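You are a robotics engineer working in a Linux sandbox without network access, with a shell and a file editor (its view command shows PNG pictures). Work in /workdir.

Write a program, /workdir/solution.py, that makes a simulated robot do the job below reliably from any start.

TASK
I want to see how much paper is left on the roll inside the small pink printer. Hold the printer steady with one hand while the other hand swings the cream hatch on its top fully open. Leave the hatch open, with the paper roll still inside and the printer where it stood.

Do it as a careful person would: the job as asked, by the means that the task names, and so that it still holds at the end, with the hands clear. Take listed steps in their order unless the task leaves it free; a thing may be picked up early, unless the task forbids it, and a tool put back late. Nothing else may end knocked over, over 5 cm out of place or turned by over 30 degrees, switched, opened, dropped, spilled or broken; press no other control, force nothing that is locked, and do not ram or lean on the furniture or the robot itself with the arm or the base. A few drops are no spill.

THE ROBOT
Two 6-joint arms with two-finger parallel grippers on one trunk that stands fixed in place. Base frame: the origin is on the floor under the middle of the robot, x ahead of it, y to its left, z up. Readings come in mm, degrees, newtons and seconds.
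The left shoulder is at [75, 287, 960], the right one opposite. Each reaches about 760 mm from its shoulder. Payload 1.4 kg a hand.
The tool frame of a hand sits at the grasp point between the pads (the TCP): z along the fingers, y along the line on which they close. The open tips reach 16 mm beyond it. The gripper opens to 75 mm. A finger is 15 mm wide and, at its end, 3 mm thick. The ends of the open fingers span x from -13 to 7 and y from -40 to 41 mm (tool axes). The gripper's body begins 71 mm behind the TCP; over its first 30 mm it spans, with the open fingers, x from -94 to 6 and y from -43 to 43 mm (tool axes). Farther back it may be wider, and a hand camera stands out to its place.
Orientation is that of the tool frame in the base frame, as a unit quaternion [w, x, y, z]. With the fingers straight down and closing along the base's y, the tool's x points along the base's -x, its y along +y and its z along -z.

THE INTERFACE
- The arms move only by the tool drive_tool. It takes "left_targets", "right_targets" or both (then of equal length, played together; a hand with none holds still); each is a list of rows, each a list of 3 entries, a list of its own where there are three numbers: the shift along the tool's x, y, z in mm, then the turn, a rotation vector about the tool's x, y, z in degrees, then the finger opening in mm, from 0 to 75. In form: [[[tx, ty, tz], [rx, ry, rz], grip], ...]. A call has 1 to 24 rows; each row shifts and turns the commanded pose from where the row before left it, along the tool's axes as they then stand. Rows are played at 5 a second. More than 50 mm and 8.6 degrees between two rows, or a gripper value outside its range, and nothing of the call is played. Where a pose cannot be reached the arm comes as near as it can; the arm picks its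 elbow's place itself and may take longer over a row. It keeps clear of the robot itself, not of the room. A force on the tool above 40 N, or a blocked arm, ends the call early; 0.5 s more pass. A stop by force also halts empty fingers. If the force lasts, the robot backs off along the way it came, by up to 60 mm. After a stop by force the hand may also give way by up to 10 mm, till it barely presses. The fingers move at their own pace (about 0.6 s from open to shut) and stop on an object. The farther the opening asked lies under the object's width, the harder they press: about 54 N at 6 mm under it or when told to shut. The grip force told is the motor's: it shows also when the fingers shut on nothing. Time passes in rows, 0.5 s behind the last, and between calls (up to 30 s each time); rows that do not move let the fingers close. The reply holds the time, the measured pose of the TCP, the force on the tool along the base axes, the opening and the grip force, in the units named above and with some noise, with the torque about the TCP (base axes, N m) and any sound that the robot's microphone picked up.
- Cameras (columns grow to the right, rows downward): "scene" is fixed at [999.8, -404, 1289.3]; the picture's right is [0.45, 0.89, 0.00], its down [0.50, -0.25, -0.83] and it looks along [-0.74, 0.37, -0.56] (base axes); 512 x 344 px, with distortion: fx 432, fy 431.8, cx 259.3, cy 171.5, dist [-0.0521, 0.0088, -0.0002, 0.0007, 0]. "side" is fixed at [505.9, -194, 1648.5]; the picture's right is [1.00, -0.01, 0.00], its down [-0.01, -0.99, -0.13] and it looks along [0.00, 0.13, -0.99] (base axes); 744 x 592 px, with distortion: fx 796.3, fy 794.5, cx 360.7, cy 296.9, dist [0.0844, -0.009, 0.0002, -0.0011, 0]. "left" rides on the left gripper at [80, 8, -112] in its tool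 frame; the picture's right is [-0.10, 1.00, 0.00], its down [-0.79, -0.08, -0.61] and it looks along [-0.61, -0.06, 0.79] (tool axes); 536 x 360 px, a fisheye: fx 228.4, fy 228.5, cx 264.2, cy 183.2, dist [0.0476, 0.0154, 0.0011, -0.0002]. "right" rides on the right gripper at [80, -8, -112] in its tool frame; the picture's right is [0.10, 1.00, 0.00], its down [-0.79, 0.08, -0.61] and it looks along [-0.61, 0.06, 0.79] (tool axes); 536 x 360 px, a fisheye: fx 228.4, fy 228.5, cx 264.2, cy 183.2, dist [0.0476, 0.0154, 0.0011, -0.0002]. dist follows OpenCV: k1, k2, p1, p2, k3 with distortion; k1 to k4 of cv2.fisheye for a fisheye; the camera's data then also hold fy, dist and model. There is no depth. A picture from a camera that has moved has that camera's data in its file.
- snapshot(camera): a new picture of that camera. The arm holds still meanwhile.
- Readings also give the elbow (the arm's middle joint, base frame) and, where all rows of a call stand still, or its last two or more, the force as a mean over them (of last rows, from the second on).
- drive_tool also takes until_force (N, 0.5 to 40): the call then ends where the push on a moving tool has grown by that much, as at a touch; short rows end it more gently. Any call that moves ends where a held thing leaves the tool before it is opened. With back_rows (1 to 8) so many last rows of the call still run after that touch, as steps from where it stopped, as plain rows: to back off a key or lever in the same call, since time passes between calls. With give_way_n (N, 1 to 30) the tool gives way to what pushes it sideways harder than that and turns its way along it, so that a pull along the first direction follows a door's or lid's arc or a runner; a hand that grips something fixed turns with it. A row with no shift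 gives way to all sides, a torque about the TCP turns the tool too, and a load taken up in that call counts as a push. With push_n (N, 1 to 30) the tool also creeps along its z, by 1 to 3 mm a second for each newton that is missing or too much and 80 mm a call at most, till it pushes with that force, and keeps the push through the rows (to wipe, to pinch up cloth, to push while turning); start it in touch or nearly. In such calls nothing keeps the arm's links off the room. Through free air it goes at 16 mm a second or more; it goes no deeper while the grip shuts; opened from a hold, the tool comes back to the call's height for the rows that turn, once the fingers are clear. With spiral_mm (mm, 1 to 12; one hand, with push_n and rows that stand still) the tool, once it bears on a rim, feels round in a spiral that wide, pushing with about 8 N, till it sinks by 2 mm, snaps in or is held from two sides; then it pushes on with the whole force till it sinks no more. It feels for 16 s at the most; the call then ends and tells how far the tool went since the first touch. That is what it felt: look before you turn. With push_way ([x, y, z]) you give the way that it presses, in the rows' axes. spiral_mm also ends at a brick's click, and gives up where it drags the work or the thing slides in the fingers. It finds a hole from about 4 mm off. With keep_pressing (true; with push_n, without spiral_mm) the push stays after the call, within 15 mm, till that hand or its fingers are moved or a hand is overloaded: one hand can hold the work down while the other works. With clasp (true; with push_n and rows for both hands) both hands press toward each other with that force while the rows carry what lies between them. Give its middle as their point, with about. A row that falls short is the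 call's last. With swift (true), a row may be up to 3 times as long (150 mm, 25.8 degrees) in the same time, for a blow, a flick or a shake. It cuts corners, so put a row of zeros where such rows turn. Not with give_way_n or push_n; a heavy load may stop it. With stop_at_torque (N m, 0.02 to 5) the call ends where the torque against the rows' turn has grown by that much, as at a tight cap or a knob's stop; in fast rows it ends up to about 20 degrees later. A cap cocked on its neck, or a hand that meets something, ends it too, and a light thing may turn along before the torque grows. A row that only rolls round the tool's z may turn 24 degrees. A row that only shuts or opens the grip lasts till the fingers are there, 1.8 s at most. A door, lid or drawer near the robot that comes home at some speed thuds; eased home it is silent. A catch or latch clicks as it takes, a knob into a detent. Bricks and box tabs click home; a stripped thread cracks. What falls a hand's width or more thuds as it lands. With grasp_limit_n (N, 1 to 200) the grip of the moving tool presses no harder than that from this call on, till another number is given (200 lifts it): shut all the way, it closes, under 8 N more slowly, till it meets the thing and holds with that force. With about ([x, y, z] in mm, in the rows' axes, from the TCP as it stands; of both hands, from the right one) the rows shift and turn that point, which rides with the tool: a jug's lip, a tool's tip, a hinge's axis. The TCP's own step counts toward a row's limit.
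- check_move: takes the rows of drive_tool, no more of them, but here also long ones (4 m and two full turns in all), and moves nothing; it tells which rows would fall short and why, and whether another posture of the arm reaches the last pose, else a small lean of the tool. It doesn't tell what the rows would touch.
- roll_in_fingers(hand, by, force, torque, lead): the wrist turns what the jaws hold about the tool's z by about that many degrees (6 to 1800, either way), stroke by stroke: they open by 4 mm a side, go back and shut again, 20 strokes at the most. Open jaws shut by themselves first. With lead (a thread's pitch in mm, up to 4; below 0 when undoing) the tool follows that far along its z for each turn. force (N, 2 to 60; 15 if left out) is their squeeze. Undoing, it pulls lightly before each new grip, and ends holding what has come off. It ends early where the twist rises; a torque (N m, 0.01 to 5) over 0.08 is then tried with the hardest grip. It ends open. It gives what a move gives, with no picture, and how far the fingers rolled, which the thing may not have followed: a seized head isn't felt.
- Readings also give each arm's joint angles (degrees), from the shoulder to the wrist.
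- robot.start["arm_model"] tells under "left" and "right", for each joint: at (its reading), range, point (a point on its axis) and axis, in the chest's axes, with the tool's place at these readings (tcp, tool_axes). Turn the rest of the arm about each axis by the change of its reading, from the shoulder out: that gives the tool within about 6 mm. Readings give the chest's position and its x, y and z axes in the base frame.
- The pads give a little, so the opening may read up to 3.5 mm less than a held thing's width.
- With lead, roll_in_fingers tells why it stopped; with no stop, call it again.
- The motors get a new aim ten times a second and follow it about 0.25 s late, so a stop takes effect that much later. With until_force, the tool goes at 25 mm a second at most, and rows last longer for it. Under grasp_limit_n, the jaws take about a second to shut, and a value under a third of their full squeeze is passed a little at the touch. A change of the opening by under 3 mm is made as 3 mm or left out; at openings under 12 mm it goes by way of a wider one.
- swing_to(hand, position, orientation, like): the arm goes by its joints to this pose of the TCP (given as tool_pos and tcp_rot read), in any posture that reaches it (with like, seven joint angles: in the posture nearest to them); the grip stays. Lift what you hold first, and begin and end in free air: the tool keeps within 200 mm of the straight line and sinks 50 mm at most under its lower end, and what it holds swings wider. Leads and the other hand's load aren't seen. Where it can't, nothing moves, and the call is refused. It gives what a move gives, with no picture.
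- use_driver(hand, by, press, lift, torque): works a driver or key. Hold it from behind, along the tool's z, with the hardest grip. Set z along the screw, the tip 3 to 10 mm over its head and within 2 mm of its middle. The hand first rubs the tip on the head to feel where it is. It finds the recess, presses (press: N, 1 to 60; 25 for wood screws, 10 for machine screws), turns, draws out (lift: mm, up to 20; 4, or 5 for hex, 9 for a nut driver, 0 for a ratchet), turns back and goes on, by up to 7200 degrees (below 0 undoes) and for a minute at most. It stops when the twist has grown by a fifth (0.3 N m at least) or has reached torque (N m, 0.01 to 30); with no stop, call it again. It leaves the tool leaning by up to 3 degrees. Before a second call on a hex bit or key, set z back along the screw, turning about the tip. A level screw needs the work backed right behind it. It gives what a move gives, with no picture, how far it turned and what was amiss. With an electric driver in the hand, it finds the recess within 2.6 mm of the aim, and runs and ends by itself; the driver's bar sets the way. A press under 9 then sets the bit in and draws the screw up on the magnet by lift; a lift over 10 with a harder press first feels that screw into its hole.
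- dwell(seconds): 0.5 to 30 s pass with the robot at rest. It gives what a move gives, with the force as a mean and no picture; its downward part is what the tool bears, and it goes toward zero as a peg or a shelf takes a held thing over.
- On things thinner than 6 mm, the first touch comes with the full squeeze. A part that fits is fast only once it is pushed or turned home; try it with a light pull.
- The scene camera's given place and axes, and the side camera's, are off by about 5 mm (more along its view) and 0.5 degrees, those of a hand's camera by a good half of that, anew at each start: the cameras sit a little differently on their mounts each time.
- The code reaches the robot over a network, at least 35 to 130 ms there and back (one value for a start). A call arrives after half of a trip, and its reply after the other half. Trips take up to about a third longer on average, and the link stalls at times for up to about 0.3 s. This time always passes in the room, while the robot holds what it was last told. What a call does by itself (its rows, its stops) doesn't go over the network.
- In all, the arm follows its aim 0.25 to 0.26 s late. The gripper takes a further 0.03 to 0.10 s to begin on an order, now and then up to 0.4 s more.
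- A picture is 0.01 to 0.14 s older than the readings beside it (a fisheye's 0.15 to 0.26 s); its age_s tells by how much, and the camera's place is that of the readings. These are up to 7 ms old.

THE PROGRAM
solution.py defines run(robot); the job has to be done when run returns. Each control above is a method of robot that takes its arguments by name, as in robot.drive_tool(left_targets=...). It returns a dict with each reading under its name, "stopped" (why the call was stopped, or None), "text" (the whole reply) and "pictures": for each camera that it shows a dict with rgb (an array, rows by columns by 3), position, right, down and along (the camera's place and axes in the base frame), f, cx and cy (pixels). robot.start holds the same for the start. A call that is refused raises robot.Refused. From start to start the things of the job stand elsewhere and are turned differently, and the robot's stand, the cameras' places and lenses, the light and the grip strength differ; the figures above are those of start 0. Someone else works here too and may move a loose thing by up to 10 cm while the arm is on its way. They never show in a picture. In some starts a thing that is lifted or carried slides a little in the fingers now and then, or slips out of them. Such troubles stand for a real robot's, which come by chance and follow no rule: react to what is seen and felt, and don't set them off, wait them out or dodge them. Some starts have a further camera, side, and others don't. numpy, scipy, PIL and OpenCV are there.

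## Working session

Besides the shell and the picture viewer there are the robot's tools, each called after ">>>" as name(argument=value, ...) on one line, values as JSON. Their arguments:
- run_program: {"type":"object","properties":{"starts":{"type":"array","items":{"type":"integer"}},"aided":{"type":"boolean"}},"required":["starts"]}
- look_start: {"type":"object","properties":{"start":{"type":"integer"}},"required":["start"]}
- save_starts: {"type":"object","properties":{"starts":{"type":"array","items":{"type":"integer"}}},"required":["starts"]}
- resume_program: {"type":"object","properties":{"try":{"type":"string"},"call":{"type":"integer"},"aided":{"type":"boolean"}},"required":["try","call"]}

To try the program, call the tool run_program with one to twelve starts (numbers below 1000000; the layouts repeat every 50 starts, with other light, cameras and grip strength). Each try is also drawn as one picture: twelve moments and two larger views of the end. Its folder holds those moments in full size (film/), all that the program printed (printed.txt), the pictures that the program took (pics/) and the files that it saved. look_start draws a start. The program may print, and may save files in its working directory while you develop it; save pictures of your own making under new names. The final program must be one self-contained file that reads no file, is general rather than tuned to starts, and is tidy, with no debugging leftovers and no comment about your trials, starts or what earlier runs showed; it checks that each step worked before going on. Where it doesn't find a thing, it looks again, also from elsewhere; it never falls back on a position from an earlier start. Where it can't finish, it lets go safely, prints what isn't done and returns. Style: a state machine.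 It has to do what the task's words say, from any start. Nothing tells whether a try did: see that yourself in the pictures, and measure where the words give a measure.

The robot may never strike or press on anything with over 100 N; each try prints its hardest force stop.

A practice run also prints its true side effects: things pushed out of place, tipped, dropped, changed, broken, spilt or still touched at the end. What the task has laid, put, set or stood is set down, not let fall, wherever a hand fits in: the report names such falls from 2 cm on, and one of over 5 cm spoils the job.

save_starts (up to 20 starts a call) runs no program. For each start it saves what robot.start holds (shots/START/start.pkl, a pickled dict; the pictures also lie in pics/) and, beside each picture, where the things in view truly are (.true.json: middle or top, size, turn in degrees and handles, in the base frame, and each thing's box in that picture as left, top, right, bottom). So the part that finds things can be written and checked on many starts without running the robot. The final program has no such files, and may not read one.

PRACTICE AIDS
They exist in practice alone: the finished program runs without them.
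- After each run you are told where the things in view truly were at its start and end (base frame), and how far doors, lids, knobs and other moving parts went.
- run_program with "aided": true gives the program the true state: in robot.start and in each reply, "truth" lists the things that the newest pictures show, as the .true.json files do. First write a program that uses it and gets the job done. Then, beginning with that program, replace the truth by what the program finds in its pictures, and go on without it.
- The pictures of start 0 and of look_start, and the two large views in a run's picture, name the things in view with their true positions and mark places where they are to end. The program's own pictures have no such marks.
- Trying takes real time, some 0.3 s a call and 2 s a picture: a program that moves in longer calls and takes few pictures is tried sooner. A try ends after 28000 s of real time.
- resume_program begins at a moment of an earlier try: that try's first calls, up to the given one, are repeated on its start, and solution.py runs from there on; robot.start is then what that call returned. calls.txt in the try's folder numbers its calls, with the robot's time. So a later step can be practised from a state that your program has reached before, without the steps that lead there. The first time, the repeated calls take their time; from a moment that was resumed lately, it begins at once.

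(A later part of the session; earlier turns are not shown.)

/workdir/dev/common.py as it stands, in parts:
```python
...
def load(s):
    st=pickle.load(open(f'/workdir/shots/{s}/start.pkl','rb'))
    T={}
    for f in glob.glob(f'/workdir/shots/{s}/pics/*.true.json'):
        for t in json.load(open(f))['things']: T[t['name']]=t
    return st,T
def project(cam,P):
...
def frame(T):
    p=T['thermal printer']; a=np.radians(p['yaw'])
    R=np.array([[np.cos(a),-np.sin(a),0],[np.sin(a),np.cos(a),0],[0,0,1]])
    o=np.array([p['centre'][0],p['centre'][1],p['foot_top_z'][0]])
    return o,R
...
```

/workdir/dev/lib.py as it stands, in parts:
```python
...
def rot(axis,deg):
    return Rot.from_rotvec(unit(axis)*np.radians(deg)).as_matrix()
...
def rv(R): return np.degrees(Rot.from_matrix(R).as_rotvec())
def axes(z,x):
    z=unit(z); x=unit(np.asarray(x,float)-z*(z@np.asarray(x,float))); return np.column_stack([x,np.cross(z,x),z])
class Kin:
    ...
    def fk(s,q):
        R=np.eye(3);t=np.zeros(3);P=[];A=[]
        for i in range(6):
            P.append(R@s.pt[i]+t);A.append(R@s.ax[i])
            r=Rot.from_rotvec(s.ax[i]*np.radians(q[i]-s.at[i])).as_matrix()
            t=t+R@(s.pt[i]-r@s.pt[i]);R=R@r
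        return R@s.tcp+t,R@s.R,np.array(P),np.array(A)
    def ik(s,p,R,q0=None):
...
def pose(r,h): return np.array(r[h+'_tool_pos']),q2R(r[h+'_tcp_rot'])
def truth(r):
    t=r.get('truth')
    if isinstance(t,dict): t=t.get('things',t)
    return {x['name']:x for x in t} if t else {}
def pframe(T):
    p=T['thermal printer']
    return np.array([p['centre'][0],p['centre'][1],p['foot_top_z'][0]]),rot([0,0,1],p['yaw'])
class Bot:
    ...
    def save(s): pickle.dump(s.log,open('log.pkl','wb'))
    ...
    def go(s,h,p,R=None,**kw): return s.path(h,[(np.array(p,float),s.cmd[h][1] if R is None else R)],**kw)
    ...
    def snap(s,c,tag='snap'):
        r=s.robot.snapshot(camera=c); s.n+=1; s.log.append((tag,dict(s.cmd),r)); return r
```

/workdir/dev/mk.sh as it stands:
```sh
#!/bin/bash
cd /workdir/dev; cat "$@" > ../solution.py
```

```bash
cd /workdir/runs/003_start0; ls . pics; head -c 7000 printed.txt; head -c 600 calls.txt
```

```text
.:
calls.txt
film
film.png
log.pkl
pics
printed.txt
solution.py

pics:
000_left.json
000_left.png
000_right.json
000_right.png
000_scene.json
000_scene.png
000_side.json
000_side.png
002_left.json
002_left.png
004_right.json
004_right.png
005_scene.json
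005_scene.png
007_right.json
007_right.png
008_scene.json
008_scene.png
010_right.json
010_right.png
011_scene.json
011_scene.png
055_side.json
055_side.png
057_side.json
057_side.png
058_right.json
058_right.png
061_side.json
061_side.png
063_side.json
063_side.png
064_right.json
064_right.png
<class 'list'> ['Refused', 'start']
#1  t=1.2 left p=[ 379.2   60.8 1003.9] err=[-0.8  0.8  3.9] rerr=[ 0.14 -0.4   0.52] F=[-3.7, 2.2, -0.2] open=74.9 g=0.0 stop=None lid=-0.0
clock: 1.2
left_tool_pos: [379.2, 60.8, 1003.9]
left_tcp_rot: [0.142, -0.024, 0.979, -0.142]
left_force: [-3.7, 2.2, -0.2]
left_torque: [0.08, 0.0, 0.1]
left_opening: 74.9
left_grip_force: 0.0
left_joint angles: [31.3, 14.8, 0.0, 84.0, 58.5, 85.2, 35.0]
left_elbow: [135.0, 254.9, 1215.1]
right_tool_pos: [323.1, -226.0, 1001.7]
right_tcp_rot: [0.002, 0.0, 1.0, 0.005]
right_force: [-0.5, 0.1, 0.5]
right_torque: [0.0, 0.02, -0.01]
right_opening: 74.9
right_grip_force: 0.2
right_joint angles: [13.3, 9.5, 0.0, 89.4, 80.9, 89.5, 13.3]
right_elbow: [121.9, -285.0, 1219.9]
left joints allow a turn about the tool's z of: [160.0, -80.0]
chest position: [0.1, -0.0, 959.9]
chest axes: [[1.0, 0.0, 0.0], [0.0, 1.0, 0.0], [0.0, 0.0, 1.0]]
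dict_keys(['stopped', 'text', 'clock', 'left_tool_pos', 'left_tcp_rot', 'left_force', 'left_torque', 'left_opening', 'left_grip_force', 'left_joint angles', 'left_elbow', 'right_tool_pos', 'right_tcp_rot', 'right_force', 'right_torque', 'right_opening', 'right_grip_force', 'right_joint angles', 'right_elbow', "left joints allow a turn about the tool's z of", 'chest position', 'chest axes', 'truth', 'pictures']) dict_keys([])
taken
dict_keys(['stopped', 'text', 'taken', 'truth', 'pictures'])
#3  t=3.9 right p=[587.1 -94.9 885.6] err=[ 1.76 -0.32  5.6 ] rerr=[ 0.61 -0.76  0.44] F=[-7.5, -4.5, -1.6] open=74.9 g=0.1 stop=None lid=-0.0
#6  t=5.4 right p=[584.  -94.8 840.2] err=[-1.34 -0.22 -9.8 ] rerr=[ 0.19  1.38 -0.23] F=[6.8, 4.0, -1.2] open=74.9 g=0.1 stop=None lid=-0.0
#9  t=6.9 right p=[583.9 -94.9 830. ] err=[ -1.44  -0.32 -10.  ] rerr=[0.12 1.37 0.02] F=[3.9, 2.7, -1.7] open=74.9 g=0.0 stop=None lid=-0.0
#12  t=8.3 right p=[583.9 -94.9 830.1] err=[-1.44 -0.32 -9.9 ] rerr=[0.12 1.37 0.02] F=[3.8, 2.8, -1.3] open=74.9 g=0.0 stop=None lid=-0.0
#13  t=9.4 right p=[583.9 -94.9 830.1] err=[-1.44 -0.32 -9.9 ] rerr=[0.12 1.37 0.02] F=[5.1, 2.8, -1.6] open=74.9 g=0.0 stop=None lid=-0.0
#14  t=10.2 right p=[583.8 -94.8 830.2] err=[ -1.54  -0.22 -10.8 ] rerr=[0.12 1.37 0.02] F=[2.4, 1.8, -1.8] open=74.9 g=0.0 stop=None lid=-0.0
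#15  t=11.0 right p=[584.6 -94.9 832.9] err=[-0.74 -0.32 -9.1 ] rerr=[ 0.11  1.01 -0.07] F=[6.7, 4.4, -1.8] open=74.9 g=0.0 stop=None lid=-0.0
#16  t=11.8 right p=[584.5 -94.9 832.6] err=[ -0.84  -0.32 -10.4 ] rerr=[0.18 1.16 0.1 ] F=[3.1, 2.2, -2.4] open=74.9 g=0.0 stop=None lid=-0.0
#17  t=12.6 right p=[584.9 -94.2 835.8] err=[-0.44  0.38 -8.2 ] rerr=[ 0.33  0.81 -0.06] F=[4.0, 2.2, -3.8] open=74.9 g=0.0 stop=None lid=-0.0
#18  t=13.3 right p=[585.  -94.4 835.5] err=[-0.34  0.18 -9.5 ] rerr=[0.28 0.82 0.04] F=[4.4, 1.1, -2.3] open=74.9 g=0.1 stop=None lid=-0.0
#19  t=14.1 right p=[585.  -94.2 837. ] err=[-0.34  0.38 -9.  ] rerr=[0.38 0.86 0.11] F=[2.5, 2.0, -2.1] open=74.9 g=0.1 stop=None lid=-0.0
#20  t=14.9 right p=[585.  -94.1 837. ] err=[ -0.34   0.48 -10.  ] rerr=[0.38 0.86 0.11] F=[2.2, -0.2, -2.0] open=74.9 g=0.1 stop=None lid=-0.0
#21  t=15.7 right p=[585.2 -94.4 839.7] err=[-0.14  0.18 -8.3 ] rerr=[0.35 0.7  0.11] F=[1.2, -0.3, -1.8] open=74.9 g=0.2 stop=None lid=-0.0
#22  t=16.5 right p=[585.2 -94.5 839.7] err=[-0.14  0.08 -7.3 ] rerr=[0.38 0.54 0.  ] F=[2.9, 1.4, -1.7] open=74.9 g=0.1 stop=None lid=-0.0
#23  t=17.3 right p=[585.2 -94.5 839.7] err=[-0.14  0.08 -6.3 ] rerr=[0.38 0.54 0.  ] F=[2.7, 1.0, -1.1] open=74.9 g=0.1 stop=None lid=-0.0
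#24  t=18.0 right p=[585.1 -94.4 839.5] err=[-0.24  0.18 -5.5 ] rerr=[0.34 0.61 0.12] F=[3.2, 1.6, 0.6] open=74.9 g=0.1 stop=None lid=-0.0
#25  t=18.8 right p=[585.1 -94.4 839.7] err=[-0.24  0.18 -4.3 ] rerr=[0.38 0.54 0.  ] F=[3.9, 1.6, -1.4] open=74.9 g=0.1 stop=None lid=-0.0
#26  t=19.6 right p=[585.  -94.4 839.5] err=[-0.34  0.18 -3.5 ] rerr=[0.34 0.61 0.12] F=[3.1, 1.7, 0.7] open=74.9 g=0.0 stop=None lid=-0.0
#27  t=20.4 right p=[585.1 -94.3 839.6] err=[-0.24  0.28 -2.4 ] rerr=[0.38 0.54 0.  ] F=[3.3, 1.6, -0.5] open=74.9 g=0.1 stop=None lid=-0.0
#28  t=21.2 right p=[585.3 -94.2 839.8] err=[-0.04  0.38 -1.2 ] rerr=[0.48 0.52 0.06] F=[2.1, 1.9, -0.2] open=74.9 g=0.0 stop=None lid=-0.0
#29  t=21.9 right p=[585.5 -94.1 839.8] err=[ 0.16  0.48 -0.2 ] rerr=[0.46 0.42 0.07] F=[1.6, 0.8, 0.8] open=74.9 g=0.0 stop=None lid=-0.0
#30  t=22.7 right p=[585.3 -93.6 839.6] err=[-0.04 -0.02 -0.4 ] rerr=[0.46 0.42 0.07] F=[3.1, 0.3, 0.1] open=74.9 g=0.0 stop=None lid=-0.0
#31  t=23.5 right p=[585.  -92.9 839.4] err=[-0.34 -0.32 -0.6 ] rerr=[0.38 0.54 0.  ] F=[-3.9, -2.0, 1.0] open=74.9 g=0.1 stop=None lid=-0.0
#32  t=24.3 right p=[584.5 -91.7 839.6] err=[-0.84 -0.12 -0.4 ] rerr=[0.41 0.44 0.17] F=[-2.2, -1.2, 1.1] open=74.9 g=0.0 stop=None lid=-0.0
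#33  t=25.1 right p=[584.5 -91.2 839.8] err=[-0.84 -0.62 -0.2 ] rerr=[0.41 0.44 0.17] F=[-4.4, -3.7, 0.2] open=74.9 g=0.2 stop=None lid=-0.0
#34  t=25.9 right p=[584.7 -90.7 840.7] err=[-0.64 -1.12  0.7 ] rerr=[0.48 0.26 0.21] F=[-3.2, -2.9, 0.8] open=74.9 g=0.0 stop=None lid=-0.0
#35  t=26.6 right p=[584.5 -89.2 841.1] err=[-0.84 -0.62  1.1 ] rerr=[0.46 0.17 0.22] F=[-4.1, -3.8, 0.6] open=74.9 g=0.1 stop=None lid=-0.0
#36  t=27.4 right p=[584.6 -87.6 842.2] err=[-0.74 -0.02  2.2 ] rerr=[0.37 0.02 0.31] F=[-3.6, -3.6, 1.4] open=74.9 g=0.0 stop=None lid=-0.0
#37  t=28.2 right p=[585.4 -87.2 842.4] err=[ 0.06 -0.62  2.4 ] rerr=[ 0.51 -0.1   0.28] F=[-4.0, -3.2, 1.0] open=74.9 g=0.0 stop=None lid=-0.0
#38  t=29.0 right p=[585.6 -87.4 842.6] err=[0.26 0.18 2.6 ] rerr=[ 0.51 -0.1   0.28] F=[-1.7, -1.2, 0.5] open=74.9 g=0.1 stop=None lid=-0.0
#39  t=29.8 right p=[585.6 -87.4 842.5] err=[0.26 1.18 2.5 ] rerr=[ 0.51 -0.1   0.28] F=[-2.9, -1.4, 0.7] open=74.9 g=0.1 stop=None lid=-0.0
#40  t=30.5 right p=[585.4 -87.7 842.6] err=[0.06 1.88 2.6 ] rerr=[ 0.51 -0.1   0.28] F=[0.3, -0.3, 1.1] open=74.9 g=0.0 stop=None lid=-0.0
#41  t=31.3 right p=[585.9 -88.8 842.8] err=[0.56 1.78 2.8 ] rerr=[ 0.56 -0.11  0.19] F=[0.6, 0.9, 0.9] open=74.9 g=0.1 stop=None lid=-0.0
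#42  t=32.1 right p=[585.4 -89.  842. ] err=[0.06 2.58 2.  ] rerr=[0.48 0.   0.12] F=[1.5, 1.6, 0.1] open=74.9 g=0.1 stop=None lid=-0.0
#43  t=32.9 right p=[585.6 -90.1 841.8] err=[0.26 2.48 1.8 ] rerr=[ 0.44  0.01 -0.03] F=[2.2, 2.5, 0.4] open=74.9 g=0.1 stop=None lid=-0.0
#44  t=33.6 right p=[585.2 -90.8 840.9] err=[-0.14  2.78  0.9 ] rerr=[0.29 0.04 0.01] F=[1.2, 1.7, 0.7] open=74.9 g=0.0 stop=None lid=-0.0
#45  t=34.4 right p=[584.4 -91.9 839.3] err=[-0.94  2.68 -0.7 ] rerr=[0.26 0.2  0.11] F=[-1.9, -0.2, 1.5] open=74.9 g=0.0 stop=None lid=-0.0
#46  t=36.2 left p=[ 303.9  251.3 1000.6] err=[3.9 1.3 0.6] rerr=[ 0.41 -0.19  0.29] F=[3.9, -0.6, 2.8] open=74.9 g=0.1 stop=None lid=-0.0
#47  t=37.4 right p=[539.6 -92.9 937.5] err=[ 4.26  1.68 -2.5 ] rerr=[0.4  0.18 0.32] F=[3.7, 1.7, -1.4] open=74.9 g=0.2 stop=None lid=-0.0
#48  t=40.5 right p=[ 521.5 -168.5 1369.6] err=[  1.5  11.5 -60.4] rerr=[ 1.11  2.8  -4.25] F=[0.5, -0.1, 0.5] o1 1.2 s drive_tool
2 1.3 s snapshot
3 3.9 s drive_tool
4 3.9 s snapshot
5 4.0 s snapshot
6 5.4 s drive_tool
7 5.5 s snapshot
8 5.5 s snapshot
9 6.9 s drive_tool
10 7.0 s snapshot
11 7.1 s snapshot
12 8.3 s drive_tool
13 9.4 s drive_tool
14 10.2 s drive_tool
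15 11.0 s drive_tool
16 11.8 s drive_tool
17 12.6 s drive_tool
18 13.3 s drive_tool
19 14.1 s drive_tool
20 14.9 s drive_tool
21 15.7 s drive_tool
22 16.5 s drive_tool
23 17.3 s drive_tool
24 18.0 s drive_tool
25 18.8 s drive_tool
26 19.6 s drive_tool
27 20.4 s drive_tool
28 21.2 s drive_tool
29 21.9 s drive_tool
30 22.7 s drive_tool
31 23.
```

```bash
cd /workdir; cat > dev/tile.py <<'E'
import cv2, numpy as np, sys
# tile.py out cols size file[:cx,cy,half] ...
out=sys.argv[1]; cols=int(sys.argv[2]); W,H=map(int,sys.argv[3].split('x')); ims=[]
for a in sys.argv[4:]:
    f,_,c=a.partition(':'); im=cv2.imread(f)
    if c:
        cx,cy,h=map(float,c.split(','))
    else: cx,cy,h=im.shape[1]/2,im.shape[0]/2,im.shape[1]/2
    s=W/2/h
    im=cv2.warpAffine(im,np.array([[s,0,W/2-cx*s],[0,s,H/2-cy*s]]),(W,H),flags=cv2.INTER_CUBIC)
    cv2.putText(im,f.split('/')[-1],(3,14),0,0.5,(0,255,255),1); ims.append(im)
while len(ims)%cols: ims.append(np.zeros_like(ims[0]))
cv2.imwrite(out,np.vstack([np.hstack(ims[i:i+cols]) for i in range(0,len(ims),cols)]))
E
cd runs/003_start0/pics; python3 /workdir/dev/tile.py /workdir/dev/t.png 3 640x430 004_right.png 007_right.png 010_right.png 005_scene.png 008_scene.png 011_scene.png 058_right.png 061_side.png 055_side.png
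```

```text
(no output)
```

View /workdir/dev/t.png

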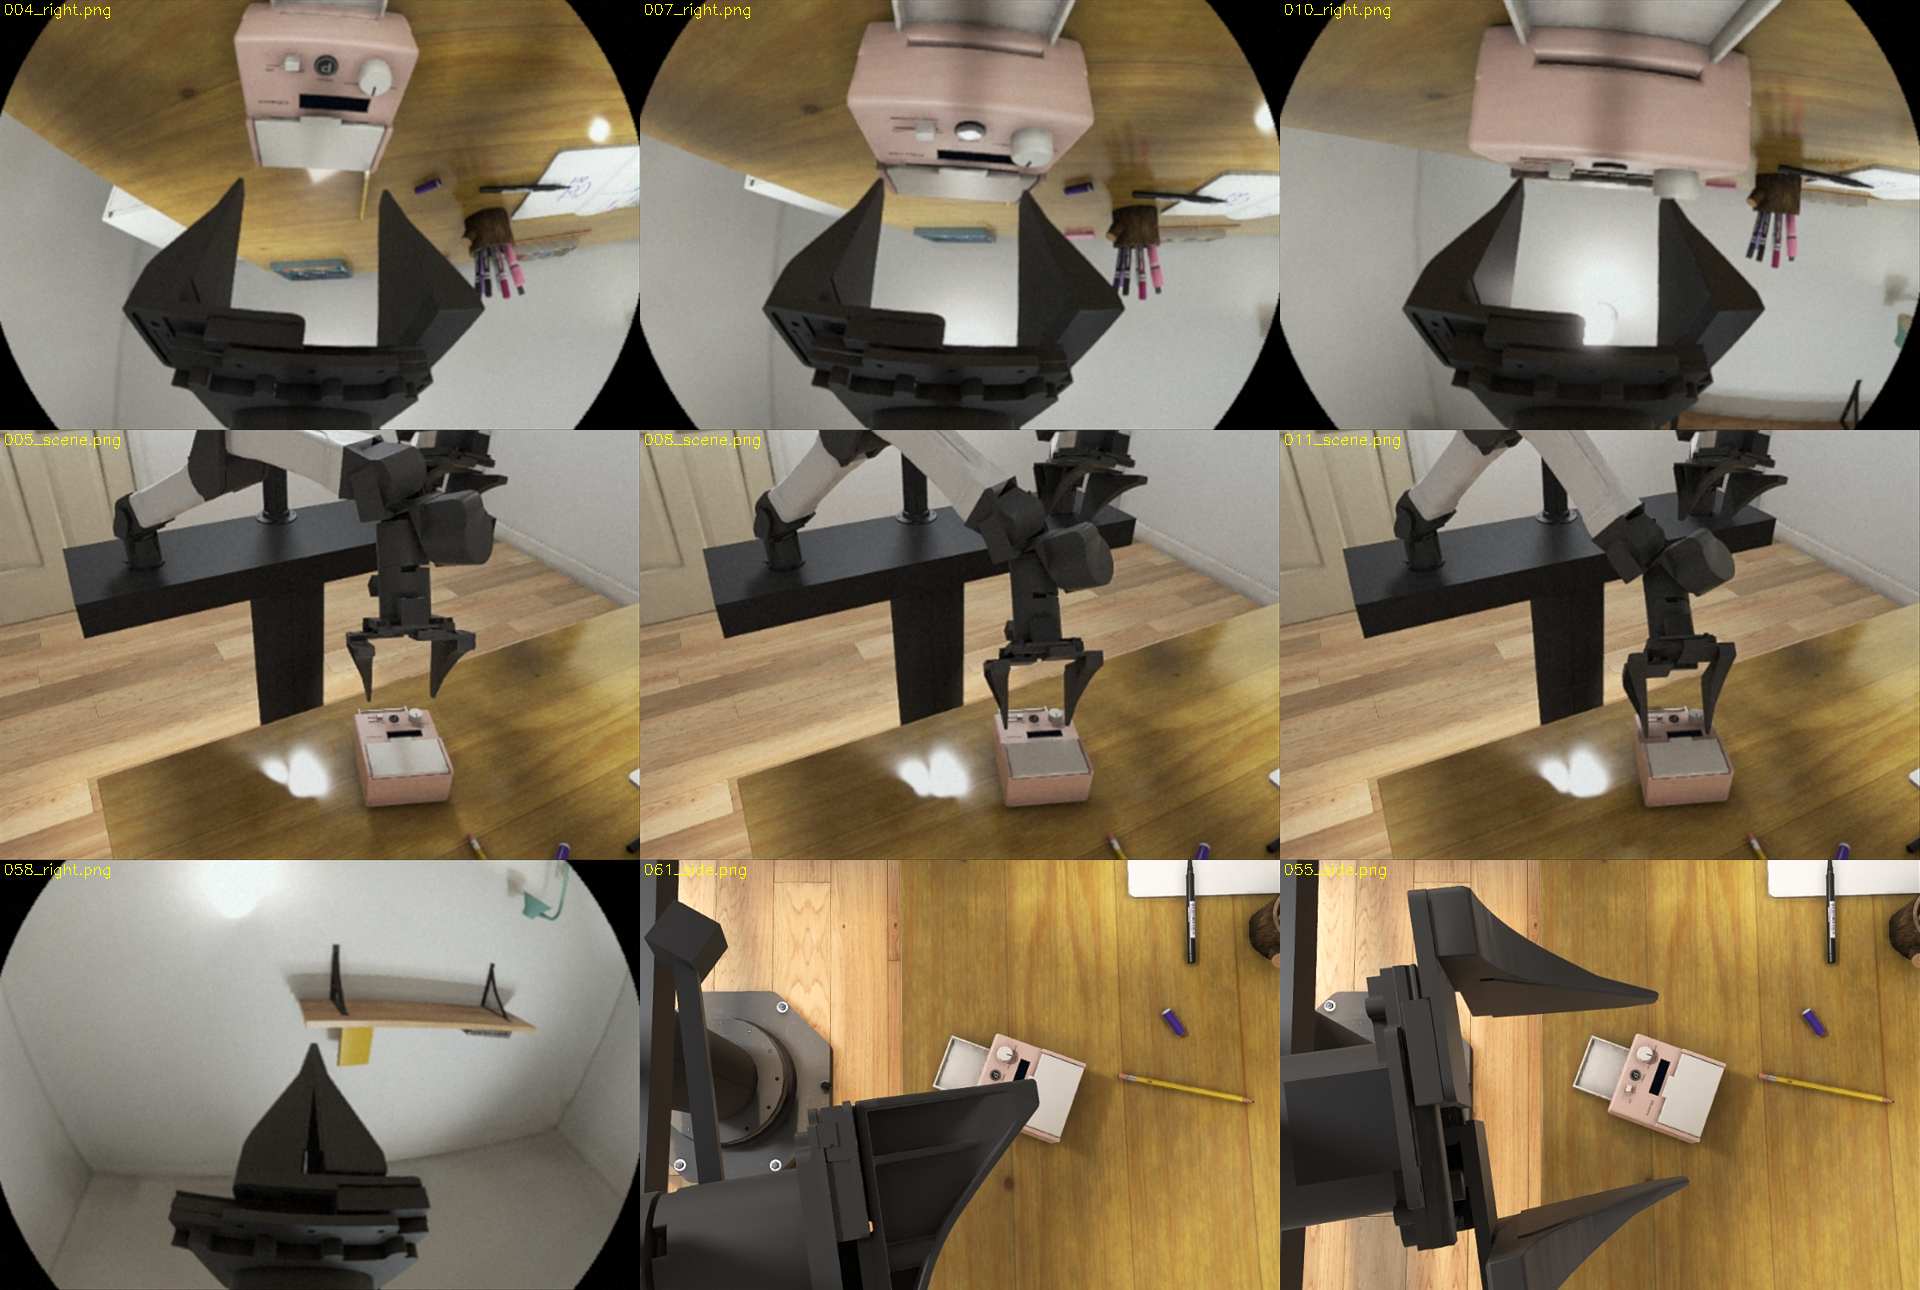

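```bash
cd /workdir/dev; cat > fing.py <<'E'
from common import *; from lib import *
L=pickle.load(open('../runs/003_start0/log.pkl','rb'))
last=None; out=[]
for i,(tag,cmd,r) in enumerate(L):
    if 'clock' in r: last=r
    elif 'side' in r['pictures']:
        p,R=pose(last,'right'); cam=r['pictures']['side']; print(i,p,R, last['right_opening'])
        s=6
        zs=np.arange(-70,30,1/s); xs=np.arange(-50,50,1/s)
        Z,X=np.meshgrid(zs,xs)
        if abs(R[2,1])>0.5: Pn=np.stack([X,0*X+np.sign(R[2,1])*last['right_opening']/2,Z],-1)
        else: Pn=np.stack([0*X,X,Z],-1)
        uv=project(cam,Pn@R.T+p).astype(np.float32)
        im=cv2.remap(cam['rgb'],uv[...,0],uv[...,1],cv2.INTER_CUBIC)[...,::-1].copy()
        im=(255*(im/255.)**0.6).astype(np.uint8)
        for k in range(0,100,10):
            for j in range(0,100,10): cv2.circle(im,(k*s,j*s),1,(0,255,0),-1)
        cv2.circle(im,(70*s,50*s),4,(0,0,255),-1)
        out.append(im)
cv2.imwrite('t.png',np.vstack([np.hstack(out[:2]),np.hstack(out[2:])]))
st,T=load(0)
K=Kin(st,'right')
for tag,cmd,r in L[::6]:
    if 'clock' in r:
        q=np.array(r['right_joint angles'])[[0,1,3,4,5,6]]; p,R,_,_=K.fk(q); pp,RR=pose(r,'right'); print(q,p-pp,rv(R@RR.T))
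print([(K.R.T@(K.pt[i]-K.tcp),K.R.T@K.ax[i]) for i in (3,4,5)])
E
python3 fing.py
```

```text
48 [ 521.5 -168.5 1369.6] [[-0.05 -0.12  0.99]
 [ 0.02  0.99  0.12]
 [-1.    0.03 -0.05]] 74.9
50 [ 519.9 -169.  1367.5] [[-0.06 -0.12  0.99]
 [ 0.02  0.99  0.12]
 [-1.    0.02 -0.06]] 0.0
53 [ 523.9 -168.5 1359.2] [[-0.12  0.09  0.99]
 [ 0.99  0.    0.12]
 [ 0.01  1.   -0.08]] 0.0
55 [ 524.4 -168.5 1359. ] [[-0.12  0.08  0.99]
 [ 0.99 -0.    0.12]
 [ 0.01  1.   -0.08]] 40.0
[13.3  9.5 89.4 80.9 89.5 13.3] [-0.14  0.03 -0.42] [-0.03  0.15 -0.01]
[ 31.   47.5  87.9  -0.6 132.6  33.5] [ 0.41 -0.72 -0.2 ] [ 0.01 -0.08 -0.16]
[ 31.1  46.7  87.9  -0.4 132.6  33.3] [-0.12 -0.05 -0.06] [-0.11 -0.02 -0.05]
[ 31.1  46.4  87.9  -0.3 132.6  33.3] [ 0.07  0.32 -0.18] [-0.01  0.12  0.06]
[ 31.2  46.5  88.   -0.6 132.8  33.3] [ 0.   -0.71 -0.52] [-0.07 -0.04  0.02]
[ 31.8  46.6  87.3  -0.4 133.1  33.5] [-0.02 -0.08 -0.33] [-0.01  0.1   0.02]
[ 31.5  46.5  87.5  -0.5 133.1  33.4] [ 0.4  -0.28  0.22] [-0.02  0.02  0.09]
[12.4  4.3 61.7 28.7 95.2 91.2] [ 0.37 -0.03 -0.35] [ 0.08 -0.03 -0.03]
[(array([ -43.92,    0.58, -240.37]), array([0.23, 0.97, 0.01])), (array([ -82.5 ,    9.05, -166.37]), array([ 0.97, -0.23, -0.  ])), (array([ -43.99,   -0.07, -131.08]), array([-0., -0.,  1.]))]
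```

View /workdir/dev/t.png

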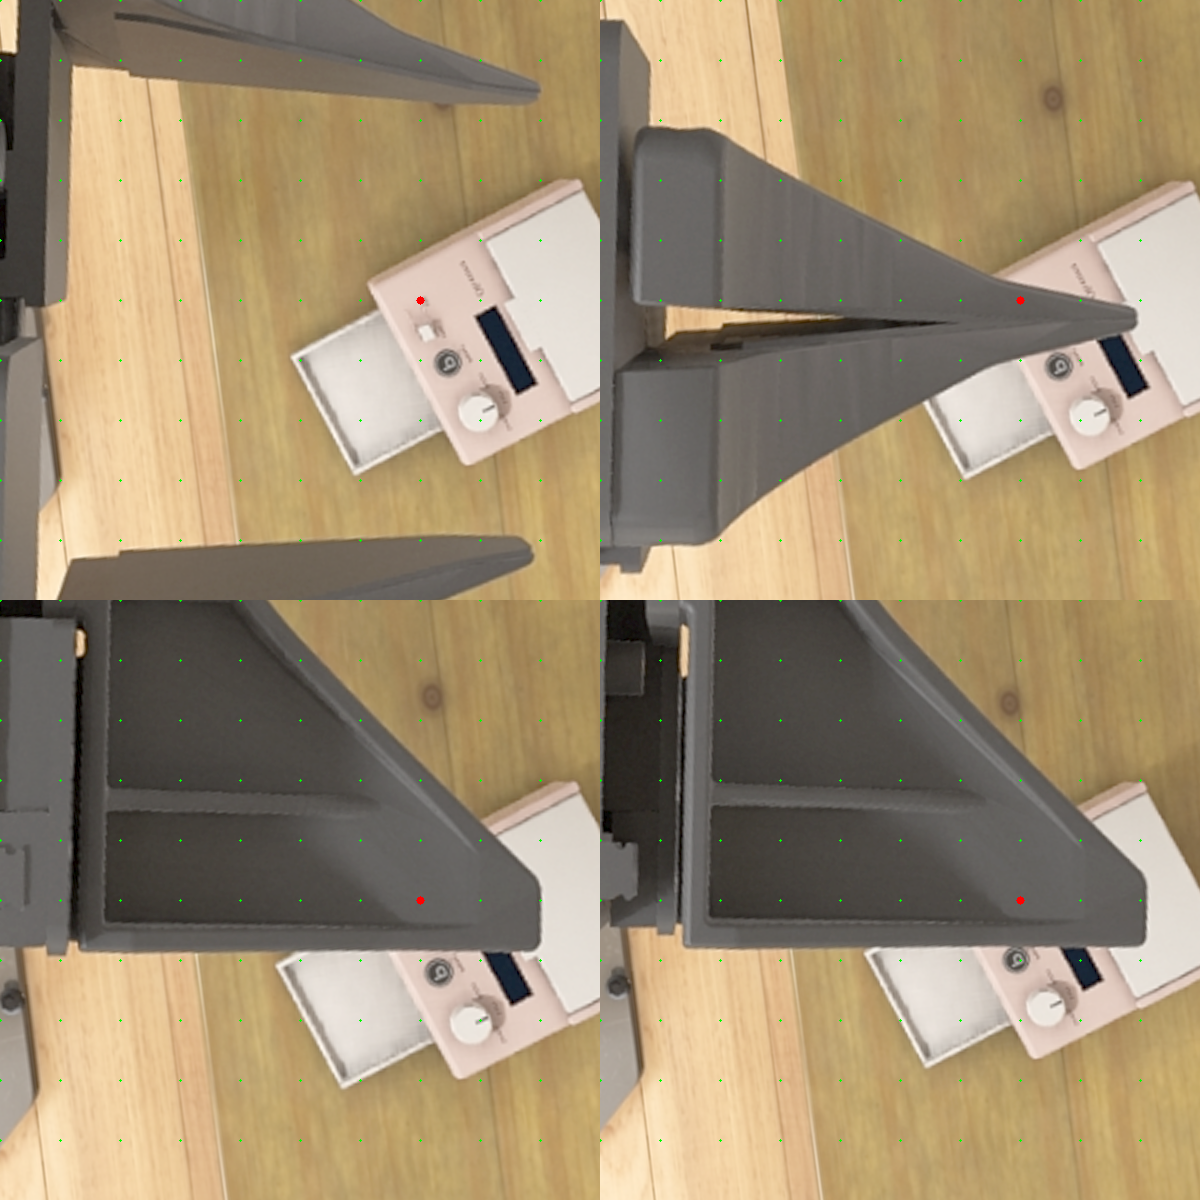

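```bash
cd /workdir/dev; cat > avg.py <<'E'
from common import *
# rectify side views on a height plane in the printer frame, align, average
s=6
xs=np.arange(-70,70,1/s); ys=np.arange(100,-100,-1/s)
X,Y=np.meshgrid(xs,ys)
def rect(st,T,h):
    o,R=frame(T); cam=st['pictures']['side']
    uv=project(cam,np.stack([X,Y,0*X+h],-1)@R.T+o).astype(np.float32)
    return cv2.remap(cam['rgb'],uv[...,0],uv[...,1],cv2.INTER_CUBIC).astype(np.float32)
ims=[]
for i in [0,1,2,3,8,9,10,11,13,15,21,22,7,12]:
    st,T=load(i); ims.append(rect(st,T,53))
ref=ims[2]; mask=((abs(X)<50)&(Y>-25)&(Y<40)).astype(np.uint8)
al=[];sh=[]
for im in ims:
    g=lambda a: cv2.GaussianBlur(a[...,1],(0,0),4)
    y0,y1,x0,x1=(100-40)*s,(100+25)*s,20*s,120*s
    m=cv2.matchTemplate(g(im),g(ref)[y0:y1,x0:x1],cv2.TM_CCOEFF_NORMED); _,v,_,loc=cv2.minMaxLoc(m)
    sh.append((loc[0]-x0,loc[1]-y0))
sh=np.array(sh,float); print((sh-sh.mean(0))/s)
for im,d in zip(ims,sh-sh.mean(0)):
    al.append(cv2.warpAffine(im,np.array([[1,0,-d[0]],[0,1,-d[1]]]),im.shape[1::-1]))
a=np.clip(np.median(al,0),0,255).astype(np.uint8)[...,::-1].copy()
for x in range(-60,70,10):
    for y in range(-90,100,10): cv2.circle(a,((x+70)*s,(100-y)*s),1 if x and y else 2,(255,0,0),-1)
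cv2.imwrite('avg.png',a)
E
python3 avg.py; cd ../runs/003_start0/pics; python3 /workdir/dev/tile.py /workdir/dev/t.png 1 1200x400 004_right.png:270,105,90 007_right.png:272,140,110 010_right.png:272,145,110
```

```text
[[-1.38095238 -1.29761905]
 [ 0.11904762 -4.13095238]
 [-1.04761905  2.86904762]
 [-4.71428571 -3.96428571]
 [ 1.78571429 -2.79761905]
 [ 2.78571429  0.36904762]
 [-2.88095238  3.36904762]
 [ 0.95238095  2.86904762]
 [ 4.11904762 -0.29761905]
 [-2.54761905  4.70238095]
 [ 3.28571429 -1.46428571]
 [-0.71428571 -1.46428571]
 [ 1.61904762 -1.13095238]
 [-1.38095238  2.36904762]]
```

View /workdir/dev/avg.png

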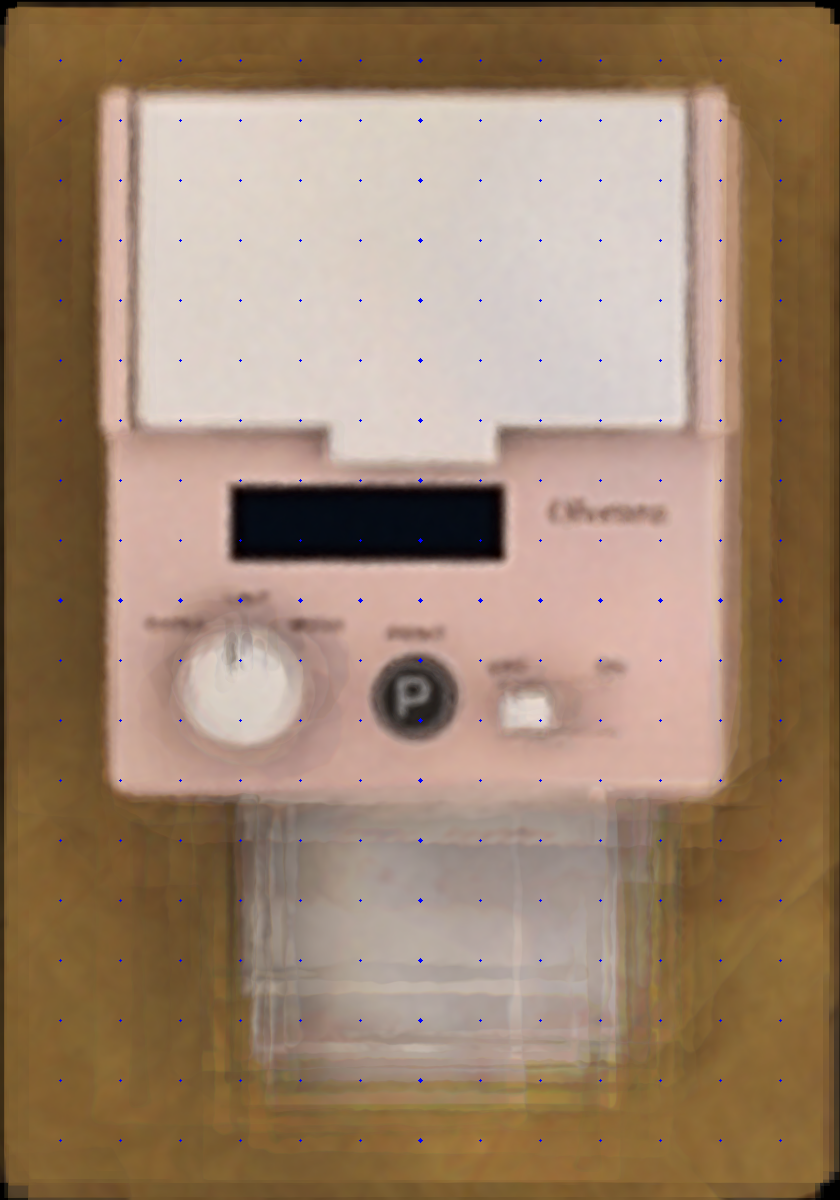

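View /workdir/dev/t.png

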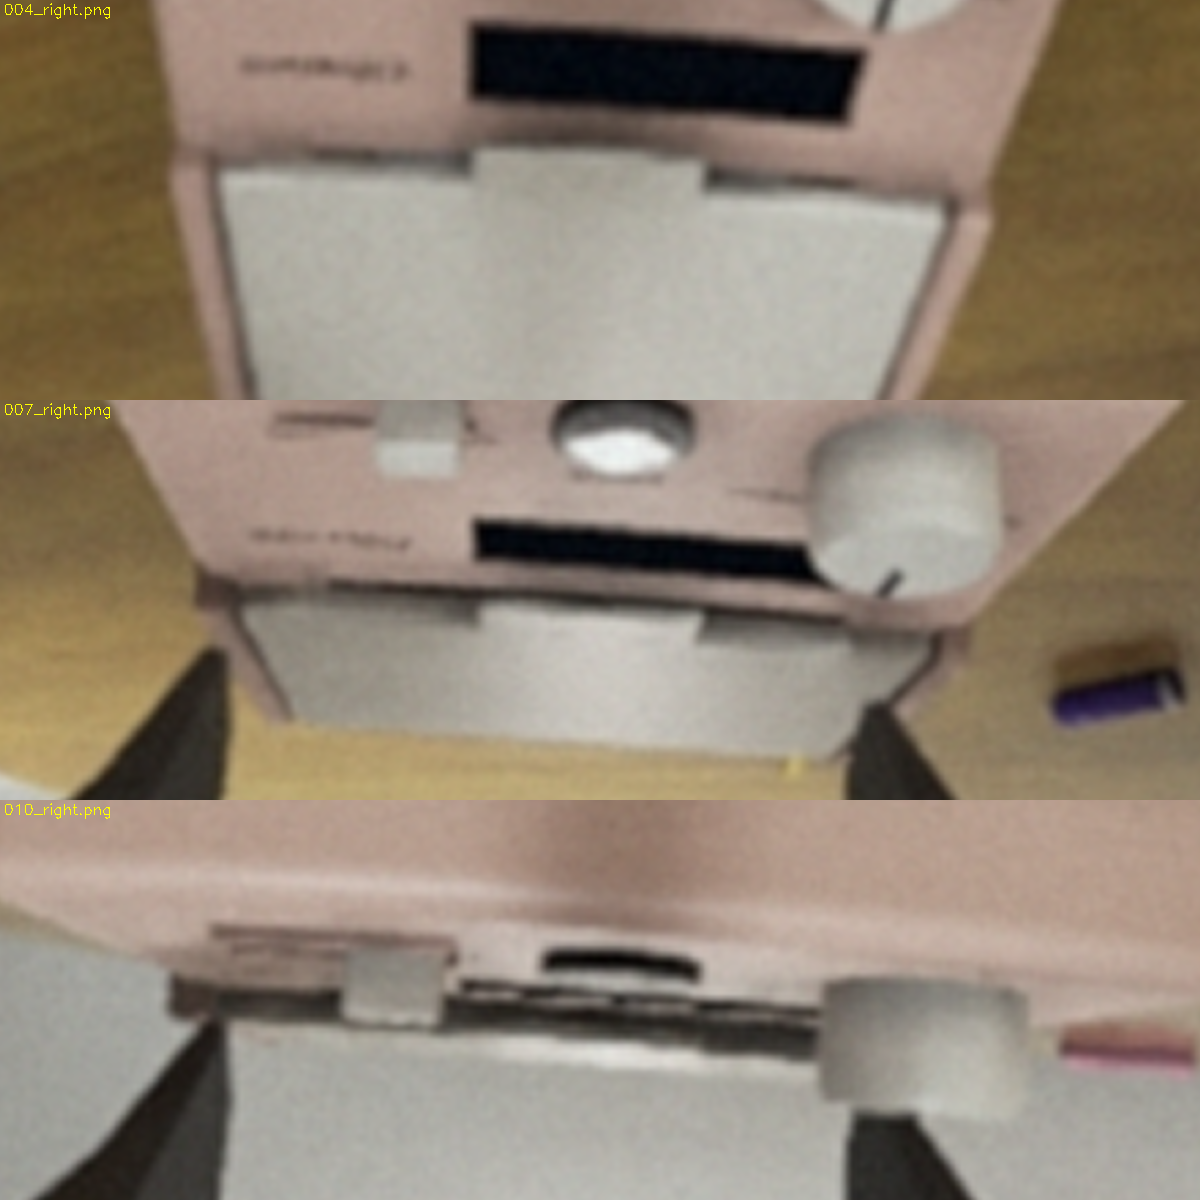

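```bash
cd /workdir; ls . dev runs; cat > dev/e2.py <<'E'
def run(robot):
    b=Bot(robot)
    T=truth(robot.start); o,P=pframe(T)
    tgt=o+P@[0,15,52]
    for h in ('right','left'):
        K=Kin(robot.start,h); cam=robot.start['pictures'][h]; p0,R0=pose(robot.start,h)
        cp=R0.T@(cam['position']-p0)
        d=tgt-K.pt[0]; az=np.degrees(np.arctan2(d[1],d[0]))
        for daz,tilt,back,up in ((0,10,60,170),(-60,10,60,165),(-100,10,60,165),(-60,30,60,120),(-40,45,70,70),(0,45,70,70),(0,55,70,45),(40,45,70,70),(60,30,60,120),(100,10,60,165),(60,10,60,165),(0,0,30,180)):
            A=rot([0,0,1],az+daz); t=np.radians(tilt)
            R=A@axes([np.sin(t),0,-np.cos(t)],[-1,0,0])
            c=tgt+A@[-back,0,up]; p=c-R@cp
            q,e=K.ik(p,R)
            if e>1: print('no',h,daz,tilt); continue
            b.go(h,p,R,hold=2); b.snap(h)
        b.go(h,p0,R0)
    b.save()
E
dev/mk.sh lib.py e2.py
```

```text
.:
dev
pics
runs
shots
solution.py
start0

dev:
avg.png
avg.py
common.py
e1.py
fing.py
lib.py
m_scene.png
m_side.png
mk.sh
mont.py
summ.py
t.png
tile.py
z_scene.png
z_side.png
zoom.py

runs:
003_start0
```

>>> run_program(starts=[24,8], aided=true)

```text
start 24: the program ran to its end; ended at 30 s after 24 calls; force stops 0; side effects: none; picture: runs/004_start24/film.png
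truly, at the start (base frame, mm): thermal printer middle [484.0, 30.0, 778.0], turned -81.0 degrees; thermal printer lid middle [541.0, 39.0, 805.0], turned to -0.0 degrees (shut 0.0, open 105.0); thermal printer design dial middle [467.0, 56.0, 807.0], turned to -0.0 degrees (shut -45.0, open 45.0); thermal printer power switch middle [471.0, 9.0, 805.0], slid to 0.0 (shut 0.0, open 10.0); print key middle [470.0, 28.0, 802.0], slid to -0.0 (shut 0.0, open 2.0)
truly, at the end (base frame, mm): thermal printer middle [484.0, 30.0, 778.0], turned -81.0 degrees; thermal printer lid middle [541.0, 39.0, 805.0], turned to -0.0 degrees (shut 0.0, open 105.0); thermal printer design dial middle [467.0, 56.0, 807.0], turned to -0.0 degrees (shut -45.0, open 45.0); thermal printer power switch middle [471.0, 9.0, 805.0], slid to 0.0 (shut 0.0, open 10.0); print key middle [470.0, 28.0, 802.0], slid to -0.0 (shut 0.0, open 2.0); paper roll middle [537.0, 39.0, 779.0], turned -81.0 degrees
truly, parts that move: thermal printer lid turns from 0 (shut) to 105 (open) degrees: -0 at the start, -0 to -0 on the way, -0 at the end; thermal printer design dial turns from -45 (shut) to 45 (open) degrees: -0 at the start, -0 to -0 on the way, -0 at the end; thermal printer power switch slides from 0 (shut) to 10 (open) mm: 0 at the start, 0 to 0 on the way, 0 at the end; print key slides from 0 (shut) to 2 (open) mm: -0 at the start, -0 to -0 on the way, -0 at the end; october page turns from 0 (shut) to 178 (open) degrees: -0 at the start, -0 to -0 on the way, -0 at the end; blank page turns from 0 (shut) to 178 (open) degrees: -0 at the start, -0 to -0 on the way, -0 at the end
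no right 0 10
no right -60 10
no right -100 10
no right -60 30
#1  t=3.0 right p=[561.2  38.6 852.7] err=[-4.04  0.81  3.09] rerr=[0.34 0.43 0.28] F=[-4.6, -3.3, 0.9] open=74.9 g=0.0 stop=None lid=-0.0
#3  t=5.2 right p=[543.5  78.3 839.9] err=[-2.7  -0.91 -9.71] rerr=[-0.66  1.   -0.43] F=[-0.6, -0.6, -1.2] open=74.9 g=0.0 stop=None lid=-0.0
#5  t=6.7 right p=[546.   80.2 839. ] err=[-1.65 -0.11 -9.58] rerr=[-0.49  1.06 -0.25] F=[4.4, 4.2, -2.3] open=74.9 g=0.0 stop=None lid=-0.0
#7  t=8.9 right p=[504.2  98.8 854.3] err=[-0.79  0.09  4.69] rerr=[ 0.21 -0.25 -0.59] F=[-6.3, -3.5, 0.2] open=74.9 g=0.1 stop=None lid=-0.0
no right 60 30
no right 100 10
no right 60 10
no right 0 0
#9  t=11.7 right p=[ 255.   -97.2 1002.6] err=[-0.1  1.9 -1. ] rerr=[0.23 0.   0.23] F=[4.5, 3.4, 2.6] open=74.9 g=0.2 stop=None lid=-0.0
no left 0 10
no left -60 10
#10  t=16.1 left p=[472.2  13.6 878.9] err=[1.42 1.4  4.74] rerr=[-0.19 -0.63  0.51] F=[-1.0, 0.7, 0.8] open=74.9 g=0.0 stop=None lid=-0.0
#12  t=18.3 left p=[488.  -27.8 859.3] err=[-1.66 -0.6  -7.49] rerr=[ 0.75  0.32 -0.21] F=[6.4, -4.1, -1.2] open=74.9 g=0.1 stop=None lid=-0.0
#14  t=20.1 left p=[509.7 -27.1 841.5] err=[-0.94 -0.16 -8.16] rerr=[ 0.73  0.45 -0.15] F=[5.4, -3.1, -0.7] open=74.9 g=0.0 stop=None lid=-0.0
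#16  t=22.2 left p=[544.1  -1.2 841.6] err=[-1.88  4.27 -8.06] rerr=[ 0.76  0.61 -0.02] F=[-0.2, 0.4, -1.5] open=74.9 g=0.0 stop=None lid=-0.0
#18  t=23.6 left p=[547.4  -3.4 839.3] err=[-0.21  3.06 -8.27] rerr=[0.74 0.97 0.12] F=[4.4, -2.8, -1.7] open=74.9 g=0.1 stop=None lid=-0.0
#20  t=25.8 left p=[559.3  35.5 853.5] err=[0.05 1.8  3.84] rerr=[-0.09 -0.42 -0.22] F=[-4.1, 3.6, 0.8] open=74.9 g=0.0 stop=None lid=-0.0
#22  t=27.6 left p=[554.5  54.3 872.5] err=[-0.46  0.11  5.71] rerr=[ 0.15 -0.7  -0.33] F=[-5.9, 3.7, -1.4] open=74.9 g=0.1 stop=None lid=-0.0
no left 100 10
no left 60 10
no left 0 0
#24  t=30.1 left p=[ 288.3  171.8 1013.8] err=[ 2.6 -1.3 -0.9] rerr=[ 0.11 -0.46 -0.  ] F=[4.3, -2.3, 2.4] open=74.9 g=0.1 stop=None lid=-0.0

start 8: the program ran to its end; ended at 41 s after 36 calls; force stops 0; side effects: none; picture: runs/004_start8/film.png
truly, at the start (base frame, mm): thermal printer middle [461.0, 0.0, 778.0], turned 157.0 degrees; thermal printer lid middle [439.0, -53.0, 805.0], turned to -0.0 degrees (shut 0.0, open 105.0); thermal printer power switch middle [450.0, 23.0, 805.0], slid to 0.0 (shut 0.0, open 10.0); print key middle [467.0, 13.0, 802.0], slid to -0.0 (shut 0.0, open 2.0); thermal printer design dial middle [492.0, 0.0, 807.0], turned to 0.0 degrees (shut -45.0, open 45.0)
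truly, at the end (base frame, mm): thermal printer middle [461.0, 0.0, 778.0], turned 157.0 degrees; thermal printer lid middle [439.0, -53.0, 805.0], turned to -0.0 degrees (shut 0.0, open 105.0); thermal printer power switch middle [450.0, 23.0, 805.0], slid to 0.0 (shut 0.0, open 10.0); thermal printer design dial middle [492.0, 0.0, 807.0], turned to 0.0 degrees (shut -45.0, open 45.0); print key middle [467.0, 13.0, 802.0], slid to -0.0 (shut 0.0, open 2.0); pencil middle [760.0, -150.0, 754.0], turned -12.0 degrees; purple pen cap middle [751.0, -62.0, 755.0], turned 32.0 degrees
truly, parts that move: thermal printer lid turns from 0 (shut) to 105 (open) degrees: -0 at the start, -0 to -0 on the way, -0 at the end; thermal printer power switch slides from 0 (shut) to 10 (open) mm: 0 at the start, 0 to 0 on the way, 0 at the end; print key slides from 0 (shut) to 2 (open) mm: -0 at the start, -0 to -0 on the way, -0 at the end; thermal printer design dial turns from -45 (shut) to 45 (open) degrees: 0 at the start, 0 to 0 on the way, 0 at the end; october page turns from 0 (shut) to 178 (open) degrees: -0 at the start, -0 to -0 on the way, -0 at the end; blank page turns from 0 (shut) to 178 (open) degrees: -0 at the start, -0 to -0 on the way, -0 at the end; tracker page turns from 0 (shut) to 124 (open) degrees: -0.3 at the start, -0.3 to -0.3 on the way, -0.3 at the end; tracker page fold turns from 0 (shut) to 60 (open) degrees: 0 at the start, 0 to 0 on the way, 0 at the end
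 lid=-0.0
#5  t=6.9 right p=[519.4 -13.4 842.1] err=[-1.43 -2.56 -6.72] rerr=[-0.21  0.91 -0.1 ] F=[4.4, 3.6, -0.6] open=75.1 g=0.1 stop=None lid=-0.0
#7  t=8.9 right p=[500.9  31.2 843.6] err=[-2.65  0.51 -5.22] rerr=[-0.28  0.46 -0.27] F=[1.4, 1.7, -0.7] open=75.1 g=0.0 stop=None lid=-0.0
#9  t=10.4 right p=[502.2  32.3 839.5] err=[-2.94  0.45 -8.17] rerr=[-0.53  1.11 -0.02] F=[4.2, 3.2, -1.6] open=75.1 g=0.1 stop=None lid=-0.0
#11  t=12.6 right p=[462.4  52.2 851.9] err=[-1.22  0.8   3.08] rerr=[ 0.41 -0.33 -0.09] F=[-4.5, -2.8, 0.4] open=75.1 g=0.1 stop=None lid=-0.0
#13  t=14.4 right p=[441.2  47.8 868.5] err=[ 0.33 -1.96  3.91] rerr=[ 0.38 -0.06  0.03] F=[-3.3, -3.2, -0.1] open=75.1 g=0.0 stop=None lid=-0.0
#15  t=16.7 right p=[425.8   8.8 870. ] err=[ 2.95  1.98 -0.4 ] rerr=[ 0.58  0.09 -1.29] F=[1.9, 1.8, 0.6] open=75.1 g=0.1 stop=None lid=-0.0
#17  t=17.5 right p=[425.4   8.3 870. ] err=[-18.26 -14.45  -0.4 ] rerr=[ 0.57  0.05 38.72] F=[0.0, 0.1, -0.2] open=75.1 g=0.1 stop=None lid=-0.0
no right 0 0
#19  t=20.8 right p=[ 422.  -227.3  967.8] err=[129.  -69.8  -6.6] rerr=[ 0.51  0.73 39.63] F=[7.0, 2.4, 0.9] open=75.1 g=0.1 stop=None lid=-0.0
no left 0 10
no left -60 10
#20  t=24.8 left p=[414.6 -19.5 880.8] err=[-6.34 13.53 10.06] rerr=[ 0.68 -0.4  10.55] F=[-5.7, 4.2, -0.6] open=75.1 g=0.1 stop=None lid=-0.0
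#22  t=27.0 left p=[433.4 -60.1 865.3] err=[-3.92 17.11  0.12] rerr=[1.75 0.9  9.79] F=[3.6, -3.9, 0.0] open=75.1 g=0.0 stop=None lid=-0.0
#24  t=28.9 left p=[455.9 -60.9 849.1] err=[-4.27 19.01 -0.46] rerr=[1.33 1.12 9.57] F=[3.9, -3.2, -0.9] open=75.1 g=0.1 stop=None lid=-0.0
#26  t=30.9 left p=[495.  -32.9 854.9] err=[-6.48 28.31  5.34] rerr=[0.82 0.72 9.61] F=[-2.3, 1.7, -0.1] open=75.1 g=0.0 stop=None lid=-0.0
#28  t=32.3 left p=[496.9 -32.6 845.8] err=[-6.02 29.75 -2.68] rerr=[ 1.49  1.79 10.31] F=[0.8, 0.1, -0.6] open=75.1 g=0.0 stop=None lid=-0.0
#30  t=34.6 left p=[508.3  10.1 860.4] err=[-12.81  30.43  10.84] rerr=[0.44 0.12 9.7 ] F=[-4.2, 4.3, 0.2] open=75.1 g=0.0 stop=None lid=-0.0
#32  t=36.4 left p=[502.1  31.1 877.2] err=[-16.86  28.63  12.02] rerr=[ 0.81 -0.16  9.65] F=[-5.4, 4.3, -1.2] open=75.1 g=0.0 stop=None lid=-0.0
#34  t=38.6 left p=[462.9  38.5 871.4] err=[-17.8   22.55   0.66] rerr=[1.46 0.98 9.71] F=[3.9, -2.2, -0.4] open=75.1 g=0.0 stop=None lid=-0.0
no left 60 10
no left 0 0
#36  t=40.9 left p=[273.3 120.1 985.8] err=[-31.3 -13.1  10.9] rerr=[ 0.92  0.16 10.67] F=[4.3, -2.3, 0.7] open=75.1 g=0.0 stop=None lid=-0.0
```

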